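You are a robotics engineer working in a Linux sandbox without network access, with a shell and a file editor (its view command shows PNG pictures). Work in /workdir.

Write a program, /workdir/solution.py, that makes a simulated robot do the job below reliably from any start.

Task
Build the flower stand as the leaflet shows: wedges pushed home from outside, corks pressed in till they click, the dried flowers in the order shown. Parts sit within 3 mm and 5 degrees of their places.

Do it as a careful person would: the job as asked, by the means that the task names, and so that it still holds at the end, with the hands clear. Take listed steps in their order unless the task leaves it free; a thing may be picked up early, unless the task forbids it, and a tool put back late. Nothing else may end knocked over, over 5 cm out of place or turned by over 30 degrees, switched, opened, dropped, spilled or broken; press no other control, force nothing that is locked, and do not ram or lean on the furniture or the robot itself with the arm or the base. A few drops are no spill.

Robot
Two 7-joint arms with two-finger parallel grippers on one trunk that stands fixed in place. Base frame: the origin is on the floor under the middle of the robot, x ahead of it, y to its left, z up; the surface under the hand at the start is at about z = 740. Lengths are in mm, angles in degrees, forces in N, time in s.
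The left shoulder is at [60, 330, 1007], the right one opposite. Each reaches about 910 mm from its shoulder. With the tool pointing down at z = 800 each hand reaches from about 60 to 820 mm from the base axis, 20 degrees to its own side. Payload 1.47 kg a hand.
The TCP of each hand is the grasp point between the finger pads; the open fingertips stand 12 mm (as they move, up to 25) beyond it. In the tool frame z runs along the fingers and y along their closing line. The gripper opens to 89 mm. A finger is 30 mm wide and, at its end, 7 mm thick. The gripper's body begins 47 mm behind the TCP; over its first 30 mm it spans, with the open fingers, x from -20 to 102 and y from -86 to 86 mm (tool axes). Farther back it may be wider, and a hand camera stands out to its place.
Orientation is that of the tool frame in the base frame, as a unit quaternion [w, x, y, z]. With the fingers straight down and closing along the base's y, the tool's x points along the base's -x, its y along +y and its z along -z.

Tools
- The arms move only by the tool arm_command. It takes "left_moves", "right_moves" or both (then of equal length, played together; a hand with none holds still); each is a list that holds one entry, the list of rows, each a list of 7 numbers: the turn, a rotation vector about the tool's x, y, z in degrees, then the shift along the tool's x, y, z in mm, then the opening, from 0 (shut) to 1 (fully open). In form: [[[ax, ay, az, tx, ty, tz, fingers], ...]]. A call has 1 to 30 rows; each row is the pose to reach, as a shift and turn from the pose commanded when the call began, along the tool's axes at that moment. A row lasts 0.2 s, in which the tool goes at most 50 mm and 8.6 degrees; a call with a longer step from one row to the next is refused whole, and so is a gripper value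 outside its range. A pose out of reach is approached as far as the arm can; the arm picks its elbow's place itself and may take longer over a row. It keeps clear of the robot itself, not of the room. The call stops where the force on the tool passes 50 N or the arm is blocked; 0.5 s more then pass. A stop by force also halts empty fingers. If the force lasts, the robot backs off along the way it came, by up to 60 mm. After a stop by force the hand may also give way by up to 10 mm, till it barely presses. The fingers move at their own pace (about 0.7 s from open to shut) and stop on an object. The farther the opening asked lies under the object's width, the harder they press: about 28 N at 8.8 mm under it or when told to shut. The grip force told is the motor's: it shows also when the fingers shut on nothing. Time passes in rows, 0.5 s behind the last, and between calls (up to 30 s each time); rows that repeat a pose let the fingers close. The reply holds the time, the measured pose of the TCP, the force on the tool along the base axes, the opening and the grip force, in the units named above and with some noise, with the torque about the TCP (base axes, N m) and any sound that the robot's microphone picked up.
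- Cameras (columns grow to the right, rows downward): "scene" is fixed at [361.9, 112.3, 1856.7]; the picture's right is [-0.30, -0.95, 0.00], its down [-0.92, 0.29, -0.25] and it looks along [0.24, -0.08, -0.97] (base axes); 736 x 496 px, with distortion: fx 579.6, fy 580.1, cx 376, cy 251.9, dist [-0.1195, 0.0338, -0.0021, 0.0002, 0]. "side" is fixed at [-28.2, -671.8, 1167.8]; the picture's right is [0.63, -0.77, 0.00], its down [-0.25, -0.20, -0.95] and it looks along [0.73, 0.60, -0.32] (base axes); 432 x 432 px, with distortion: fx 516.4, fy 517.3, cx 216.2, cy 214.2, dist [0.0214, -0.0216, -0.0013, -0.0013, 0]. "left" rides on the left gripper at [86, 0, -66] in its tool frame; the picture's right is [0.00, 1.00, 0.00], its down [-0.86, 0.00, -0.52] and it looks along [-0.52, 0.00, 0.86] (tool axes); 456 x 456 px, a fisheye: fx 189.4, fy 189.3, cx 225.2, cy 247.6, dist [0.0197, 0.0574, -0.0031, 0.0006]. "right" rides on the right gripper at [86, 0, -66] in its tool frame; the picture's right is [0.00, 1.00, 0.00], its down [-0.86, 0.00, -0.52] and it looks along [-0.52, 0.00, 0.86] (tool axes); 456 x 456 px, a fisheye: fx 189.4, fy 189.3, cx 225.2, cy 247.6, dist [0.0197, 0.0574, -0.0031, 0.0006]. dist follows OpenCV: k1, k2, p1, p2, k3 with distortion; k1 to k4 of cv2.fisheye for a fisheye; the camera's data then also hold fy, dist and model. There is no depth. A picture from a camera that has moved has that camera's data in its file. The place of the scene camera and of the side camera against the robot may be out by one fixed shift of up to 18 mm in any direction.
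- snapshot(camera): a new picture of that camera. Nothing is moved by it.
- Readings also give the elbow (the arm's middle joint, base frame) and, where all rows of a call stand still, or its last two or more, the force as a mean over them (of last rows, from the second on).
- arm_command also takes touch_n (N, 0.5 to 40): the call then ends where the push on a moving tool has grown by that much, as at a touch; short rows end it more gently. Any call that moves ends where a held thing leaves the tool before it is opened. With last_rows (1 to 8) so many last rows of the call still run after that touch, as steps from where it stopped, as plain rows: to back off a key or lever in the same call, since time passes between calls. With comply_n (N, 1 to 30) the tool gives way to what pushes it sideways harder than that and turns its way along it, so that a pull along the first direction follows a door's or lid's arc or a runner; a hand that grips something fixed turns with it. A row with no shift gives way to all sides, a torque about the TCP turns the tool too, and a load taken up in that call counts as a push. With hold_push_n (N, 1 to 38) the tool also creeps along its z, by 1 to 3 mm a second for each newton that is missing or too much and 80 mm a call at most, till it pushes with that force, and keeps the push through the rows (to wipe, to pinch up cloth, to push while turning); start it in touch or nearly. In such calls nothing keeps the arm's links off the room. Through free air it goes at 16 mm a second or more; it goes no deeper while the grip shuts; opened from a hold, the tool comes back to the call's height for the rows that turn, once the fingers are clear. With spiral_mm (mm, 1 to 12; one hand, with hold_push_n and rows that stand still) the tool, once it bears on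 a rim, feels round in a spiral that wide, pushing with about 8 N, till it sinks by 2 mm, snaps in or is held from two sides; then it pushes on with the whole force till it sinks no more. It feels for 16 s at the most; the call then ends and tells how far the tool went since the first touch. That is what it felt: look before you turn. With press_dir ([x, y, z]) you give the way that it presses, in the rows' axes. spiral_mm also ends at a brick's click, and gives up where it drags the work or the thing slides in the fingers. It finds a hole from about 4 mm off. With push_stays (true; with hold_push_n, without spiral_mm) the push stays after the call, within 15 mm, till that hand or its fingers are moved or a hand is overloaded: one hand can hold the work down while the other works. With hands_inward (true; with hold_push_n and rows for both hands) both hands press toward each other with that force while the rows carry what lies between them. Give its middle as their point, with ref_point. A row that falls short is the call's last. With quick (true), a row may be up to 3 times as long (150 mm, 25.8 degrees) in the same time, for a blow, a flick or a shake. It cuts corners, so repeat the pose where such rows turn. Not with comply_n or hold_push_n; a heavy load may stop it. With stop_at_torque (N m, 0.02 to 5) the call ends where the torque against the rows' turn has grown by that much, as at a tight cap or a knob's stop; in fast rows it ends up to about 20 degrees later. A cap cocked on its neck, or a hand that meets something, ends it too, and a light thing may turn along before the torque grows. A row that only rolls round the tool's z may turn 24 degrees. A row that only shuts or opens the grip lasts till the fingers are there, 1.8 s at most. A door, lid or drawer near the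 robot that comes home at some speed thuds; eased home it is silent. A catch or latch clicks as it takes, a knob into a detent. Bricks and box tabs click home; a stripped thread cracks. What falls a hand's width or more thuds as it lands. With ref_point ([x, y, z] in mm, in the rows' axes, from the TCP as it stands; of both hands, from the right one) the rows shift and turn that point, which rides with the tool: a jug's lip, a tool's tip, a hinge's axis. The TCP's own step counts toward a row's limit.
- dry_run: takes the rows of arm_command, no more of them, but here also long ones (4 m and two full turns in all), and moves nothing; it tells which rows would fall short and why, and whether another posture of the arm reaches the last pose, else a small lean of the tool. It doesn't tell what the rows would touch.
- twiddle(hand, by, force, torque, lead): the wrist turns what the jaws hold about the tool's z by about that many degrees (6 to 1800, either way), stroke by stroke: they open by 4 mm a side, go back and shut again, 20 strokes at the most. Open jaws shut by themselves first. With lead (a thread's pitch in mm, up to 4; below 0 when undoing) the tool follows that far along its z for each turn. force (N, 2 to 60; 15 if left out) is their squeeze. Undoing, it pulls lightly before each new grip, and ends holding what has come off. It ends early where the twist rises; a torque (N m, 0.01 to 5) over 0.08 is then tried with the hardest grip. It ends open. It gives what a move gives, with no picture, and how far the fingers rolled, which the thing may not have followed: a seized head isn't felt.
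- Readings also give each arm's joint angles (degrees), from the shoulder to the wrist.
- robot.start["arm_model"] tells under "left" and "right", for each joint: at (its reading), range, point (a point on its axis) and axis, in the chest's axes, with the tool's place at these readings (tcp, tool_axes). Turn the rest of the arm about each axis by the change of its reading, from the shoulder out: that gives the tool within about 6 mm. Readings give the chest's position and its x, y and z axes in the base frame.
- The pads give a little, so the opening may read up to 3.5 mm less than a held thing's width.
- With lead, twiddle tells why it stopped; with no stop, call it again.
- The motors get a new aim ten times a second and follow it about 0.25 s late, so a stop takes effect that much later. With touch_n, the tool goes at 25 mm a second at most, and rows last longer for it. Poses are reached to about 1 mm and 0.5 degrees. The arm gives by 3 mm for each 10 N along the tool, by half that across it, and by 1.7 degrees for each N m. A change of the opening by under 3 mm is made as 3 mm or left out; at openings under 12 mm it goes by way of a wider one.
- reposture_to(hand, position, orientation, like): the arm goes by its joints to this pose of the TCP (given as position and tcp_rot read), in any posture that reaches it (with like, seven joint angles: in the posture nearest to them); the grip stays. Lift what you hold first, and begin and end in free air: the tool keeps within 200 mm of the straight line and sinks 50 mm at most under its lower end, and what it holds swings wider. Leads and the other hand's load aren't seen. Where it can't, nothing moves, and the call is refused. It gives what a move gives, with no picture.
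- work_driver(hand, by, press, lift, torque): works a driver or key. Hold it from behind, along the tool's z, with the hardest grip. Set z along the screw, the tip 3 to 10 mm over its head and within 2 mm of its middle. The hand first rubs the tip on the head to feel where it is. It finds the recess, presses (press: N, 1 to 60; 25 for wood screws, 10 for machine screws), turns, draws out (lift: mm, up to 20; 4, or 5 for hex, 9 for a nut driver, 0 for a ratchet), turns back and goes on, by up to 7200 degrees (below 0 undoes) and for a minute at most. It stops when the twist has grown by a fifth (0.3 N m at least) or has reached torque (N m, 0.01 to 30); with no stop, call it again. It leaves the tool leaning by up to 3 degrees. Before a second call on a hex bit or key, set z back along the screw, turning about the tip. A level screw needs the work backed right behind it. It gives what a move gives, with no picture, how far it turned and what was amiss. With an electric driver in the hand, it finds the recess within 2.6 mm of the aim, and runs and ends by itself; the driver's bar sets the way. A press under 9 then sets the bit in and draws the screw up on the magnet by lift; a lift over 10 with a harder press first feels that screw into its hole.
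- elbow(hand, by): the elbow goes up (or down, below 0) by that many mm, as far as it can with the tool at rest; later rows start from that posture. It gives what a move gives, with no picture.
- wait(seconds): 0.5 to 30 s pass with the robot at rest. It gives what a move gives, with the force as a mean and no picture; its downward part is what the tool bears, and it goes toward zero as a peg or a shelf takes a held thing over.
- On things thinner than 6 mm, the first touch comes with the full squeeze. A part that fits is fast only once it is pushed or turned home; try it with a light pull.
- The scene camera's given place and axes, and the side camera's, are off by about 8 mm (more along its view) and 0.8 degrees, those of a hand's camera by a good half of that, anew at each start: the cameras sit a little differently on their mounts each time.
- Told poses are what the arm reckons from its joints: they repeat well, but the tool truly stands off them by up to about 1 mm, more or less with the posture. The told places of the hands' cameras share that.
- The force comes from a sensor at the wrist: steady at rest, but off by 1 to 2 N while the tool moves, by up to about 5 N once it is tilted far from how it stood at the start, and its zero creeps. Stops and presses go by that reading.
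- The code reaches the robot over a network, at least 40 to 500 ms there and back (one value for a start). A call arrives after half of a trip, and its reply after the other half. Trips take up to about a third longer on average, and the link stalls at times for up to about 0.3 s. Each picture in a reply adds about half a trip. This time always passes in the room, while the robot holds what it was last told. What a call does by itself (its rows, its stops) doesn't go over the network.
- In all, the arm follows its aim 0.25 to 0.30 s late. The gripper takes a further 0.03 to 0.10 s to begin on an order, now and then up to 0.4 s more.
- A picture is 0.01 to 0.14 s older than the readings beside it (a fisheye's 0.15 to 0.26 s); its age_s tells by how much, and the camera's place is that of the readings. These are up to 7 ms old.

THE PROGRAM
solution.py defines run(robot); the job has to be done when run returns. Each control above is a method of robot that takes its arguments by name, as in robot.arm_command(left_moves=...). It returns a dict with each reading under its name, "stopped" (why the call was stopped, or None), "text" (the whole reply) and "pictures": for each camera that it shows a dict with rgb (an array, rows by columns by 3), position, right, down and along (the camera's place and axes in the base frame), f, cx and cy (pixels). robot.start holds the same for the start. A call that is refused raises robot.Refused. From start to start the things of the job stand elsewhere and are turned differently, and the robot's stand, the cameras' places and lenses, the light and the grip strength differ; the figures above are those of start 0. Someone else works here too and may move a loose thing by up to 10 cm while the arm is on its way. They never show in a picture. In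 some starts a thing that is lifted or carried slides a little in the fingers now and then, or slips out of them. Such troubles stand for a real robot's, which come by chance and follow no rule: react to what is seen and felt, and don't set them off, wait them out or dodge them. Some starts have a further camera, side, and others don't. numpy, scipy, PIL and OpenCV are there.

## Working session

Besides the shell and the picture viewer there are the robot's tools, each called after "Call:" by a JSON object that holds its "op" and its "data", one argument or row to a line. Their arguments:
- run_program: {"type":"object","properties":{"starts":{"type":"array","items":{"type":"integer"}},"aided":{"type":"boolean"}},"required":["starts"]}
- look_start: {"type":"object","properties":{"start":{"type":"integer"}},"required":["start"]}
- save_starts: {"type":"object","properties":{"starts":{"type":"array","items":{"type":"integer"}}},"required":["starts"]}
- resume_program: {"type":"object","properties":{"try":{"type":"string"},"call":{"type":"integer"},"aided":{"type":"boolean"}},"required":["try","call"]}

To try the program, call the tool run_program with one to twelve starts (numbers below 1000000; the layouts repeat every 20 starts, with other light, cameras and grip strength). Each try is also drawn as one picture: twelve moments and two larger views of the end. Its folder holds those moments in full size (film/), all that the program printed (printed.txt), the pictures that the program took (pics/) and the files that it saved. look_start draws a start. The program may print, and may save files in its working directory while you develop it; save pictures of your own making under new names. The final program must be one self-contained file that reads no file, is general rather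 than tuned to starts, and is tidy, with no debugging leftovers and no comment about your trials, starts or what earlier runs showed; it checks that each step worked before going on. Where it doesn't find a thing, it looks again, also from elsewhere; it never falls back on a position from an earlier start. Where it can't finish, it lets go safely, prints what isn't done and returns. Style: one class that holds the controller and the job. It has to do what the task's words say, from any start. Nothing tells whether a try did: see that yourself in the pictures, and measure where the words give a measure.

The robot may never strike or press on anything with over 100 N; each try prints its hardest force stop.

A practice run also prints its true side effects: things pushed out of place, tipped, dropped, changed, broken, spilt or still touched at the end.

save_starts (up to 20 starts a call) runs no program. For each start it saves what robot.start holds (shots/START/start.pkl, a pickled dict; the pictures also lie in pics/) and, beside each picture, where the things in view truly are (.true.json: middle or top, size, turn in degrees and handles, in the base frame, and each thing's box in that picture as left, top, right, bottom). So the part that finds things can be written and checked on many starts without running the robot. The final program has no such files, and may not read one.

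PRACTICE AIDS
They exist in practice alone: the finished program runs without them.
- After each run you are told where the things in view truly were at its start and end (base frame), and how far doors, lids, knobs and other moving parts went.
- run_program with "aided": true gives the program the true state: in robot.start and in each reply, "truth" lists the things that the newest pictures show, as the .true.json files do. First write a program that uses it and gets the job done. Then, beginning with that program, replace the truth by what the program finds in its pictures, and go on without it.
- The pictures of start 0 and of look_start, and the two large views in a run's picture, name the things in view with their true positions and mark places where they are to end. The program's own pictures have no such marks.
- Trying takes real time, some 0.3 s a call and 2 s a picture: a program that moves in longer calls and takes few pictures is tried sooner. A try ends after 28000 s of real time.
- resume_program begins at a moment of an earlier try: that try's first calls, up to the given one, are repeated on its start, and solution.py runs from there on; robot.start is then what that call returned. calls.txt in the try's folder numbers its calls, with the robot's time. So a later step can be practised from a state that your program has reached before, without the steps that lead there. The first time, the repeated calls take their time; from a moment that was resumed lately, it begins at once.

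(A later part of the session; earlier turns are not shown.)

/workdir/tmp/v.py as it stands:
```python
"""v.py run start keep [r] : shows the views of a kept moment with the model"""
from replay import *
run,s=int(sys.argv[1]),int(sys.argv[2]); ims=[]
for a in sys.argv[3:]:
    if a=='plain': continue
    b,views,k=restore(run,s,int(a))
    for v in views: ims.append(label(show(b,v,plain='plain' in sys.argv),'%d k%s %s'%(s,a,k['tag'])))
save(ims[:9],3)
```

```bash
cd /workdir; cat src/40_see.py
```

```text
    # ------------------------------------------------------------ cameras

    def take_view(self, hand, picture):
        """A hand camera's picture, with the camera's pose as the calibrated mount gives it."""
        left, _, right = np.linalg.svd(np.c_[picture['right'], picture['down'], picture['along']])
        self.mounts.setdefault(hand, inverse(self.tool(hand)) @ pose(picture['position'], left @ right))
        rgb = cv2.GaussianBlur(picture['rgb'].astype(np.float32), (0, 0), 0.6)
        gripper = Record(pose=self.tool(hand), shape=gripper_shape(round(self.width(hand))))
        view = Record(hand=hand, pose=gripper.pose @ self.mounts[hand], lens=picture, rgb=rgb, gripper=gripper,
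                      shades=cv2.transform(rgb, SHADES) / np.percentile(rgb[60:280, 80:-80], 80), colours={})
        if hand not in self.rays:
            self.rays[hand] = self.pixel_rays(view)
        return view

    def pixel_rays(self, view):
        """The rays of every second pixel in the camera's axes; they are zero outside the picture's circle."""
        lens, (rows, columns) = view.lens, view.rgb.shape[:2]
        pixels = np.stack(np.meshgrid(np.arange(0.5, columns, 2), np.arange(0.5, rows, 2)), -1)
        flat = (pixels - (lens['cx'], lens['cy'])) / (lens['f'], lens['fy'])
        angles = np.linspace(0, 1.5, 300)
        angle = np.interp(norm(flat), angles * np.polyval([*lens['dist'][::-1], 1], angles ** 2), angles)[..., None]
        rays = np.concatenate([unit(flat) * np.sin(angle), np.cos(angle)], -1)
        return (rays * self.in_picture(view, pixels)[..., None]).astype(np.float32)

    @staticmethod
    def project(view, points):
        lens, camera = view.lens, view.pose.astype(points.dtype)
        local = (points - camera[:3, 3]) @ camera[:3, :3]
        off_axis = np.sqrt(local[..., 0] ** 2 + local[..., 1] ** 2) + 1e-6
        angle = np.minimum(np.arctan2(off_axis, local[..., 2]), 1.5)
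        (k1, k2, k3, k4), square = map(float, lens['dist']), angle * angle
        scale = angle * (1 + square * (k1 + square * (k2 + square * (k3 + square * k4)))) / off_axis
        return np.stack([lens['f'] * scale * local[..., 0] + lens['cx'],
                         lens['fy'] * scale * local[..., 1] + lens['cy']], -1).astype(np.float32)

    @staticmethod
    def in_picture(view, pixels):
        size = np.array(view.rgb.shape[1::-1])
        return ((norm(pixels - (view.lens['cx'], view.lens['cy'])) < 0.5 * size[0])
                & (pixels > 5).all(-1) & (pixels < size - 6).all(-1))

    @staticmethod
    def depth(eye, rays, things, margin):
        """How far each ray from the eye goes before it meets one of the things."""
        result = np.full(len(rays), np.inf)
        for thing in things:
            toward = carry(thing.pose, thing.shape.middle) - eye
            along = rays @ toward
            gap = toward @ toward - (thing.shape.radius + 4) ** 2
            near = gap < np.maximum(along, 0) ** 2
            if near.any():
                result[near] = np.minimum(result[near], first_hit(
                    thing.shape.solids, carry(inverse(thing.pose), eye), rays[near] @ thing.pose[:3, :3], margin))
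        return result

    def find_edge(self, views):
        """Measures how far ahead the table begins: there the views show a step in shade all along."""
        ahead = np.arange(300.0, 560)
        ground = np.stack(np.meshgrid(ahead, np.arange(-500.0, 500, 10), TABLE), -1)[:, :, 0]
        steps = counts = 0
        for view in views:
            pixels = self.project(view, ground)
            seen = self.in_picture(view, pixels) & (pixels[..., 1] < 290) & (norm(ground - view.pose[:3, 3]) < 450)
            shades, seen = sample(view.shades, pixels), seen[:, 8:] & seen[:, :-8]
            steps += (np.minimum(norm(shades[:, 8:] - shades[:, :-8]), 0.15) * seen).sum(0)
            counts += seen.sum(0)
        self.edge = ahead[4 + np.argmax(np.convolve(steps / (counts + 20), np.hanning(15), 'same'))]

    def balance_white(self, hand, views):
        """Takes the commonest bright colour that the camera saw on the table for neutral."""
        ground = np.meshgrid(self.edge + np.arange(30, 430, 8), np.arange(-600.0, 600, 8), TABLE)
        ground = np.stack(ground, -1).reshape(-1, 3)
        colours = []
        for view in views:
            pixels = self.project(view, ground)
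            column, row = pixels[self.in_picture(view, pixels) & (pixels[:, 1] < 290)].astype(int).T
            colours.append(view.rgb[row, column] + 1)
        colours = np.concatenate(colours)
        colours = colours[(colours[:, 1] > np.percentile(colours[:, 1], 40)) & (colours.max(1) < 250)]
        tints = np.log(colours) @ TINTS[:2].T
        alike = np.ones(len(tints), bool)
        for _ in range(4):
            alike = (np.abs(tints - np.median(tints[alike], 0)) < (0.1, 0.03)).all(1)
        self.whites[hand] = np.median(colours[alike], 0).astype(np.float32)

    def colour_map(self, view, colour):
        """How much each pixel speaks for (1) or against (-1) that colour."""
        if not view.colours:
            smooth = cv2.GaussianBlur(view.rgb, (0, 0), 0.7) / self.whites[view.hand]
            red, green, blue = cv2.split(np.log(smooth + 0.03))
            red = np.where(view.rgb[..., 0] > 248, np.maximum(red, green + np.minimum(green - blue, 0.2)), red)
            view.tints = cv2.transform(cv2.merge([red, green, blue]), TINTS)
        if colour not in view.colours:
            bounds = cv2.split(cv2.transform(view.tints, np.array(COLOURS[colour])))
            votes = np.clip(np.minimum.reduce(bounds), -1, 1)
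            view.colours[colour] = (votes + cv2.erode(votes, None)) / 2 if colour == 'oak' else votes
        return view.colours[colour]

    # ------------------------------------------------------------ fitting models to pictures

    def visible_edges(self, view, thing, others):
        """The edge samples of the thing that the view should show, and how far each can be trusted."""
        model, eye = thing.shape.edges, view.pose[:3, 3]
        rays = model.points - carry(inverse(thing.pose), eye)
        distance = norm(rays)
        rays = rays / distance[:, None]
        facing = -dot(model.normals, rays[:, None])
        wide = model.widths * facing * (view.lens['f'] / distance)[:, None]
        outline = (facing[:, 0] > 0) != (facing[:, 1] > 0)
        crease = ~model.smooth & (facing > 0).all(1)
        chosen = np.flatnonzero((outline | crease) & (np.abs(dot(rays, model.tangents)) < 0.95))
        chosen = chosen[self.in_picture(view, self.project(view, carry(thing.pose, model.points[chosen])))]
        world = rays[chosen] @ thing.pose[:3, :3].T
        free = np.minimum(self.depth(eye, world, [thing, *others], -0.7), self.depth(eye, world, [view.gripper], 2.0))
        chosen = chosen[free > distance[chosen]]
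        narrow = ~model.smooth & (np.where(outline, wide.max(1), wide.min(1)) < 3.5)
        trust = np.where(narrow, np.where(outline, 0.4, 0.15), 1.0)
        return Record(view=view, thing=thing, chosen=chosen, outline=outline[chosen], trust=trust[chosen])

    def measure_edges(self, edges, reach, by_colour):
        """Finds how many pixels each edge sample lies from the edge in the picture, and how clear that is."""
        view, model, place = edges.view, edges.thing.shape.edges, edges.thing.pose
        points, tangents = carry(place, model.points[edges.chosen]), model.tangents[edges.chosen] @ place[:3, :3].T
        rays = points - view.pose[:3, 3]
        across = unit(np.cross(rays, tangents))
        across *= np.sign(dot(across, model.normals[edges.chosen].sum(1) @ place[:3, :3].T))[:, None]
        pixel = norm(rays)[:, None] / view.lens['f']
        at = self.project(view, points)
        step = self.project(view, points + pixel * across) - at
        aside = 1.3 * unit(self.project(view, points + pixel * tangents) - at)
        offsets = np.arange(-reach - 1.5, reach + 1.6, 0.5, dtype=np.float32)
        line = at[:, None] + offsets[:, None] * step[:, None]
        picture = self.colour_map(view, edges.thing.shape.colour) if by_colour else view.shades
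        strips = [sample(picture, line + side * aside[:, None]) for side in (-1, 0, 1)]
        profile = sum(strips) / 3
        if by_colour:
            slope = np.maximum(profile[:, :-4] - profile[:, 4:], 0) * edges.outline[:, None] * 0.3
        else:
            slope = norm(profile[:, 4:] - profile[:, :-4])
        peaks = (slope[:, 1:-1] >= slope[:, :-2]) & (slope[:, 1:-1] > slope[:, 2:])
        best = 1 + np.argmax(peaks * np.sqrt(slope[:, 1:-1]) * np.exp(-(offsets[3:-3] / reach) ** 2), 1)
        rows = np.arange(len(best))
        before, top, after = (slope[rows, best + k] for k in (-1, 0, 1))
        edges.offset = offsets[best + 2] + 0.25 * np.clip((after - before) / (2 * top - before - after + 1e-6), -1, 1)
        slant = 0 if by_colour else norm((strips[2] - strips[0])[rows, best + 2])
        edges.clear = peaks[rows, best - 1] * top ** 2 / (top ** 2 + 2 * slant ** 2 + 0.05 ** 2)
        edges.points, edges.across = points, across / pixel

    def fit(self, things, views, freedoms, stages, others=()):
        """Moves things and cameras, as far as the freedoms let them, till the models' edges lie on the pictures'.

        Returns the edge samples as last measured.
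        """
        spread = np.concatenate([free.spread for free in freedoms])
        total, samples = np.zeros(len(spread)), []
        for number, (reach, by_colour) in enumerate(stages):
            if number % 2 == 0:
                samples = [self.visible_edges(view, thing, [each for each in (*things, *others) if each is not thing])
                           for view in views for thing in things]
                samples = [edges for edges in samples if len(edges.chosen)]
            if not samples:
                break
            for edges in samples:
                self.measure_edges(edges, reach, by_colour)
            slopes = np.concatenate([np.concatenate([self.edge_slopes(edges, free) for free in freedoms], 1)
                                     for edges in samples])
            offsets = np.concatenate([edges.offset for edges in samples])
            weights = np.concatenate([edges.clear * edges.trust for edges in samples])
            change = np.zeros(len(spread))
            for scale in (reach, reach / 2, reach / 3, reach / 3):
                weighted = slopes.T * (weights / (1 + ((offsets - slopes @ change) / scale) ** 2) ** 2)
                change = np.linalg.solve(weighted @ slopes + np.diag(spread ** -2.0),
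                                         weighted @ offsets - total / spread ** 2)
            total += change
            for edges, moves in zip(samples, np.split(slopes @ change, np.cumsum([len(e.chosen) for e in samples]))):
                edges.offset -= moves
            for free, twist in zip(freedoms, change.reshape(-1, 6)):
                motion = pose(twist[:3]) @ turn(twist[3:], 1)
                free.motion = free.motion @ motion
                for member in free.members:
                    frame = member.pose if free.frame is None else free.frame
                    member.pose = frame @ motion @ inverse(frame) @ member.pose
                if free.frame is not None:
                    free.frame = moved(free.frame, free.frame[:3, :3] @ twist[:3])
        return samples

    @staticmethod
    def agreement(samples, things):
        """The share of the things' edges that the pictures bear out."""
        samples = [edges for edges in samples if among(edges.thing, things)]
        borne = sum(edges.trust @ (edges.clear * np.exp(-edges.offset ** 2)) for edges in samples)
        return borne / (sum(edges.trust.sum() for edges in samples) + 5)

    @staticmethod
    def edge_slopes(edges, free):
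        """How many pixels the edge samples move for each mm and degree of a freedom."""
        for member, sign in ((edges.thing, 1), (edges.view, -1)):
            if among(member, free.members):
                frame = member.pose if free.frame is None else free.frame
                across = sign * edges.across @ frame[:3, :3]
                return np.c_[across, np.radians(np.cross(carry(inverse(frame), edges.points), across))]
        return np.zeros((len(edges.chosen), 6))

    def fill(self, thing, views):
        """By what share more of the thing's area in view shows its colour than not."""
        points, normals = carry(thing.pose, thing.shape.faces.points), thing.shape.faces.normals @ thing.pose[:3, :3].T
        gain = total = 0
        for view in views:
            eye, pixels = view.pose[:3, 3], self.project(view, points)
            rays = unit(points - eye)
            free = self.depth(eye, rays, [*self.known(thing), view.gripper], 0.5) > norm(points - eye) - 2
            areas = np.maximum(-dot(normals, rays), 0) * free * self.in_picture(view, pixels)
            areas *= np.minimum(1, 250 / norm(points - eye)) ** 6
            gain += areas @ sample(self.colour_map(view, thing.shape.colour), pixels[None])[0]
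            total += areas.sum()
        return gain / (total + norm(normals).sum() / 27)
```

```bash
cd /workdir; W=170 ./lg.py 011 79 357 394 | cut -c1-190; ./py tmp/v.py 11 79 33 34 35 36 37 38; for s in 61 62 63 68 72 73 74 75 76 78 79; do grep -B14 "skipped" runs/011_start$s/log.txt | grep -E "PLAN|skipped" | cut -c1-60 | tr '\n' ';'; echo; done
```

```text
358 #171 r r7 [440.5 -159. 830.1] l15 w 15.6
#172Lr  k32 confirm wedge edges 0.71 fill 0.56 moved 0.8
 confirm wedge (441.1 -158.5 750.1) y93 t0L ERR[2.1 -0.5 0.1 y-0 t0]
361 #173 r r13 t3 [440.3 -143.1 771.6] l15 w 15.6
362 #174 r r1 [440.5 -143.1 771.6] l15 w 6.4
364 #175 r r5 [440.3 -143.3 817.] l15 w 6.0
369 #176 r r20 [509.5 244.7 862.6] l15 w 6.0
#177Lr  k33 sight skipped 26
#178Lr  k34 sight skipped 26
370 #179 r r1 [509.4 244.7 862.9] l15 w 6.0
372 #180 r r3 [508.7 238.7 864.4] l15 F [0.9, 1.6, 0.3] w 6.0
373 #181 r r6 t5 [506. 218.3 862.5] l15 F [0.6, 3.4, 0.5] w 6.0
#182Lr  k35 slid 0.11 0.14 [0.5 4.6 -2.4] [-0. -3.9 -0.]
 sight 0.13 0.17 0.24 0.26 0.31 0.50 0.50 0.35 0.07 moved 22.2 plin 0.55/31 post 0.02/1 wedg 0.11/4
 sight plinth (471.5 68.8 751.0) y-97 t0L ERR[1.5 -1.2 -0.0 y0 t0] | wedge (504.2 203.1 840.9) y83 t0L ERR[2.2 0.1 1.9 y0 t-2]
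 wedge out 30.3 rise 0.0 [0. 0.]
375 #183 r r1 [507.6 219.7 861.9] l15 w 6.4
#184Lr  k36 sight skipped 28
#185Lr  k37 sight skipped 28
376 #186 r r1 [507.4 220.1 862.1] l15 w 6.4
377 #187 r r1 [508.5 222.5 863.3] l15 w 6.4
#188Lr  k38 sight skipped 27
#189Lr  k39 sight skipped 27
379 #190 r r1 [508.5 222.5 863.6] l15 w 6.4
380 #191 r r5 [507.7 215.9 868.6] l15 w 6.4
382 #192 r r9 t2.5 [507.6 216. 863.9] l15 w 6.4 TOUCH7
383 #193 r r1 [507.6 215.6 866.1] l15 w 6.4
385 #194 r r6 t5 [504.9 195.4 864.4] l15 w 6.4
#195Lr  k40 slid 0.08 0.10 [-0.1 -0.6 0.4] [-0. 1.2 -0.]
 sight 0.59 0.59 0.38 0.38 0.21 0.22 0.20 0.19 0.52 moved 0.1 plin 0.61/69 dark 0.33/9 post 0.09/1 wedg 0.08/3
 sight plinth (471.6 68.8 751.1) y-97 t0L ERR[1.6 -1.2 0.1 y-0 t0] | wedge (503.1 180.1 842.8) y83 t0L ERR[2.1 0.1 1.8 y0 t-2]
 wedge out 7.4 rise 2.3 [0. 0.]
388 #196 r r7 [502.7 179.4 922.9] l15 w 16.1
#197Lr  k41 sight 0.69 0.65 moved 0.4 plin 0.71/46 pale 0.71/41 dark 0.36/10 post 0.63/23 wedg 0.45/29
 sight plinth (471.2 68.9 751.2) y-97 t0L ERR[1.2 -1.1 0.2 y-0 t0] | wedge (475.7 -39.5 840.4) y-97 t0 ERR[1.7 -0.5 0.4 y-0 t0]
 check wedg 0.45/0.00
394 #198 r r18 [486.2 179. 906.1] l15 w 58.0
#199Lr  k42 sight 0.67 0.65 moved 0.4 plin 0.83/118 pale 0.81/255 dark 0.36/136 post 0.45/63 post 0.51/63 wedg 0.67/70 wedg 0.43/25
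 sight plinth (470.9 68.9 751.4) y-97 t0L ERR[0.9 -1.1 0.4 y-0 t0] | wedge (475.4 -41.1 840.9) y-97 t0 ERR[1.4 -2.1 0.9 y-0 t0]
 check wedg 0.67/0.01
 pinch out 6.5
 873.7 sight skipped 0; 875.4 sight skipped 56;
 619.0 sight skipped 0; 620.7 sight skipped 24; 663.7 sight skipped 59; 665.4 sight skipped 0; 678.3 PLAN globe amaranth right seat 0 cost 6.6 grasp 2  [ ; 703.9 sight skipped 9; 708.4 sight skipped 10; 723.2 PLAN bunny tail right seat 0 cost 3.4 grasp 2  [ 753.; 738.3 sight skipped 33;
 899.9 sight skipped 0; 902.2 sight skipped 52; 945.9 sight skipped 36; 989.2 PLAN bunny tail right seat 0 cost 4.3 grasp 2  [ 703.;1004.9 sight skipped 46;
 435.9 PLAN wedge left seat 0 cost 4.4 grasp 13  [438.  -2. ; 450.9 sight skipped 58; 450.9 sight skipped 57;
1333.9 sight skipped 22;1348.0 PLAN globe amaranth right seat 0 cost 5.3 grasp 2  [ ;1365.2 sight skipped 12;
1053.1 sight skipped 0;1054.6 sight skipped 46;1094.7 sight skipped 41;
 823.8 sight skipped 0;
 407.7 PLAN wedge left seat 0 cost 2.6 grasp 6  [440.  56. 7; 425.6 sight skipped 48; 425.6 sight skipped 47;1106.9 sight skipped 0;1109.1 sight skipped 3;1124.5 PLAN billy button left seat 0 cost 4.0 grasp 2  [702.;1142.8 sight skipped 40;1145.2 sight skipped 29;
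 857.0 sight skipped 1; 983.4 sight skipped 47;1021.9 sight skipped 54;
 682.6 sight skipped 56; 684.1 sight skipped 4;
 353.8 PLAN wedge right seat 1 cost 2.7 grasp 6  [ 440. -159; 368.9 sight skipped 26; 368.9 sight skipped 26; 375.1 sight skipped 28; 375.1 sight skipped 28; 377.4 sight skipped 27; 377.4 sight skipped 27;1060.5 sight skipped 39;1064.9 sight skipped 41;
```

View /workdir/tmp/o.png

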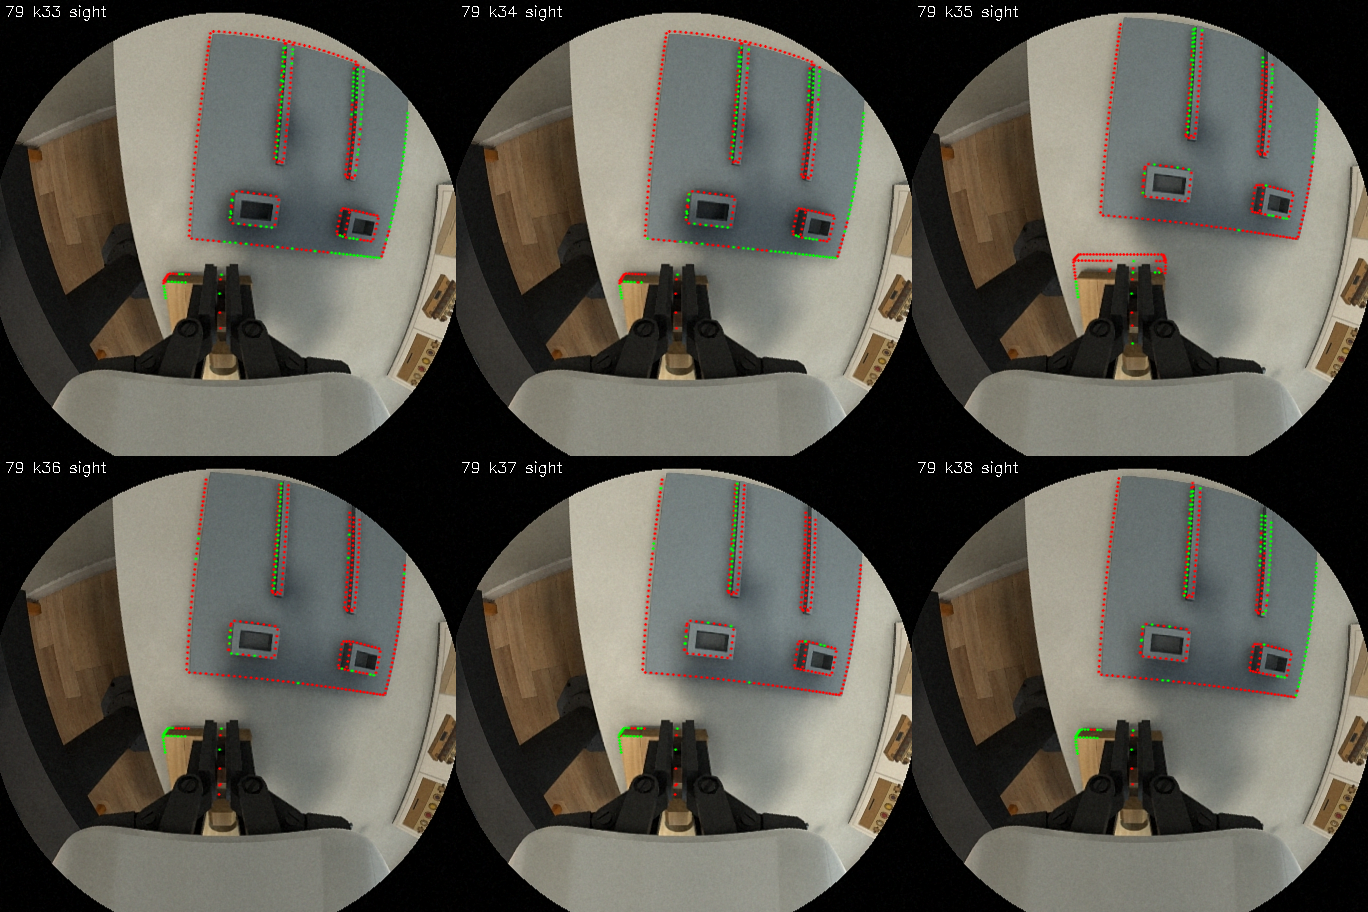

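```bash
cd /workdir; cat src/14_tint.py | sed -n 1,40p; grep -n "def try_pose" -A42 src/45_find.py; W=170 ./lg.py 011 79 1170 1300 q | cut -c1-210 | head -50
```

```text
# ---------------------------------------------------------------- colours

SHADES = np.array([[0.33, 0.34, 0.33], [1, -1, 0], [-0.5, -0.5, 1]], np.float32)
TINTS = np.array([[1, 0, -1], [-0.5, 1, -0.5], [0, 1, 0]], np.float32)


def above(limit, softness, warm=0.0, green=0.0, light=0.0):
    """A soft bound on a pixel's tints, which are logarithms measured against the table's colour."""
    return np.array([warm, green, light, -limit], np.float32) / softness


def below(limit, softness, **tints):
    return -above(limit, softness, **tints)


COLOURS = {
    'oak': [above(0.17, 0.07, warm=1), above(-0.025, 0.015, green=1, warm=-0.06), below(0.2, 0.04, green=1)],
    'walnut': [above(0.09, 0.05, warm=1), below(-0.017, 0.012, green=1, warm=-0.04), above(-0.18, 0.04, green=1),
               below(-0.1, 0.2, light=1)],
    'glass': [above(0.028, 0.015, green=1), above(0.035, 0.015, green=1, warm=-0.2), below(0.2, 0.04, green=1),
              above(-0.34, 0.05, warm=1)],
    'slate': [below(-0.075, 0.04, warm=1, light=0.03), below(0.035, 0.015, green=1), above(-0.06, 0.02, green=1)],
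    'purple': [below(-0.13, 0.05, green=1), below(0.1, 0.1, warm=1)],
    'yellow': [above(0.22, 0.06, green=1), above(0.5, 0.1, warm=1)],
    'crimson': [below(-0.2, 0.06, green=1), above(0.25, 0.1, warm=1)],
    'cream': [above(0.018, 0.01, green=1), above(0.01, 0.04, warm=1), below(0.3, 0.05, warm=1)],
}

# The stages of a fit: how many pixels far it looks for an edge, and whether by colour or else by shade.
FINE_STAGES = [(4, False), (3, False), (2, False), (1.5, False)]
STAGES = [(5, True), (3, True), (3, False), (2, False), (1.5, False)]
COLOUR_STAGES = [(reach, True) for reach, _ in STAGES]
SHADE_STAGES = [(8, False), (6, False), *FINE_STAGES]
OUTLINE_STAGES = [(reach, True) for reach in (20, 16, 12, 8, 5, 3, 2, 1.5)]
WIDE_STAGES = [(14, True), (12, True), (10, True), (7, True), *STAGES]
122:    def try_pose(self, kind, place, level, views, others):
123-        """Fits a thing to the views from this pose, level or free to tilt."""
124-        thing = Record(kind=kind, shape=SHAPES[kind], pose=place, level=level)
125-        shifts, turns = ((4, 4, 0.1), (0.03, 0.03, 6)) if level else (3, 6)
126-        stages = WIDE_STAGES if kind in LARGE_THINGS else COLOUR_STAGES if kind == 'tube' else STAGES
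127-        return self.rate(thing, views, freedom([thing], pose(self.middle(thing)), shifts, turns), stages, others)
128-
129-    def along_stalk(self, model, place, views):
130-        """The pose of a flower that lies with its head there, and its stalk where the views show a thin line."""
131-        head = (model.neck + model.radius) / 2 * Z
132-        poses = motions(np.tile(carry(place, head), (240, 1)), np.outer(np.arange(0, 360, 1.5), Z))
133-        poses = poses @ model.rests[1] @ pose(-head)
134-        line = carry_all(poses, np.outer(np.linspace(5, model.neck - 5, 25), Z))
135-        beside, ridges = 5 * poses[:, None, :3, 1], 0
136-        for view in views:
137-            left, middle, right = (sample(view.shades, self.project(view, line + side * beside)) for side in (-1, 0, 1))
138-            ridges += np.clip(dot(middle - left, middle - right), 0, 0.005).sum(1)
139-        return poses[np.argmax(ridges)]
140-
141-    def lettering(self, place, views):
142-        """How much lighter a lying sign is near its top, where the lettering is, than at its foot."""
143-        top = np.array([(x, 2 * np.sign(place[2, 1]), z) for x in range(-12, 13, 2) for z in range(22, 27)])
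144-        bands, lighter = carry(place, [top, top * (1, 1, -1) + 30 * Z]), 0
145-        for view in views:
146-            upper, lower = sample(view.shades, self.project(view, bands))[..., 0].mean(1)
147-            lighter += np.clip((upper - lower) / (upper + lower + 1e-6), -0.2, 0.2) / apart(view.pose, place) ** 2
148-        return lighter
149-
150-    def best_fit(self, kind, seeds, views, others):
151-        """The pose in which a thing of that kind best accounts for the coloured points."""
152-        model, flat, poses = SHAPES[kind], kind in FLAT_THINGS, []
153-        for rest in model.rests:
154-            guesses = self.guess_poses(kind, rest, seeds, 300)
155-            poses += list(guesses[np.argsort(-self.silhouette(model, guesses, views, 3)[0])[:4]])
156-        poses, gains = self.climb(kind, np.array(poses), views, (0.35, 0.25, 0.2, 0.12), False)
157-        poses = self.distinct(model, poses[gains >= gains[0] - 0.5 * abs(gains[0])])[:6]
158-        if kind in LARGE_THINGS:
159-            poses, gains = self.climb(kind, poses[:2], views, (0.25, 0.2, 0.15, 0.1, 0.1, 0.07, 0.05), False)
160-            place = self.at_rest(kind, poses[0], 12)
161-            fits = [self.try_pose(kind, poses[0] if place is None else place, place is not None, views, others)]
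162-            fits += [self.try_pose(kind, fits[0].pose @ other, fits[0].level, views, others)
163-                     for other in LOOK_ALIKES[kind.split()[-1]]]
164-            if flat or max(thing.edges for thing in fits) > self.sure:
1170 k108 inspect sign (500.4 -171.4 762.7) y-90 t0L ERR[0.4 5.6 -0.3 y-1 t0]
 PLAN sign left seat 0 cost 6.9 grasp 2 [500. -171. 763.]
1184 k109 confirm sign edges 0.17 fill 0.66 moved 2.4
 confirm sign (498.2 -172.2 762.7) y-91 t0L ERR[-1.8 4.8 -0.3 y-2 t0]
 SETBACK the sign is not where it was
 SETBACK debug time limit
1195 END cpu 148
```

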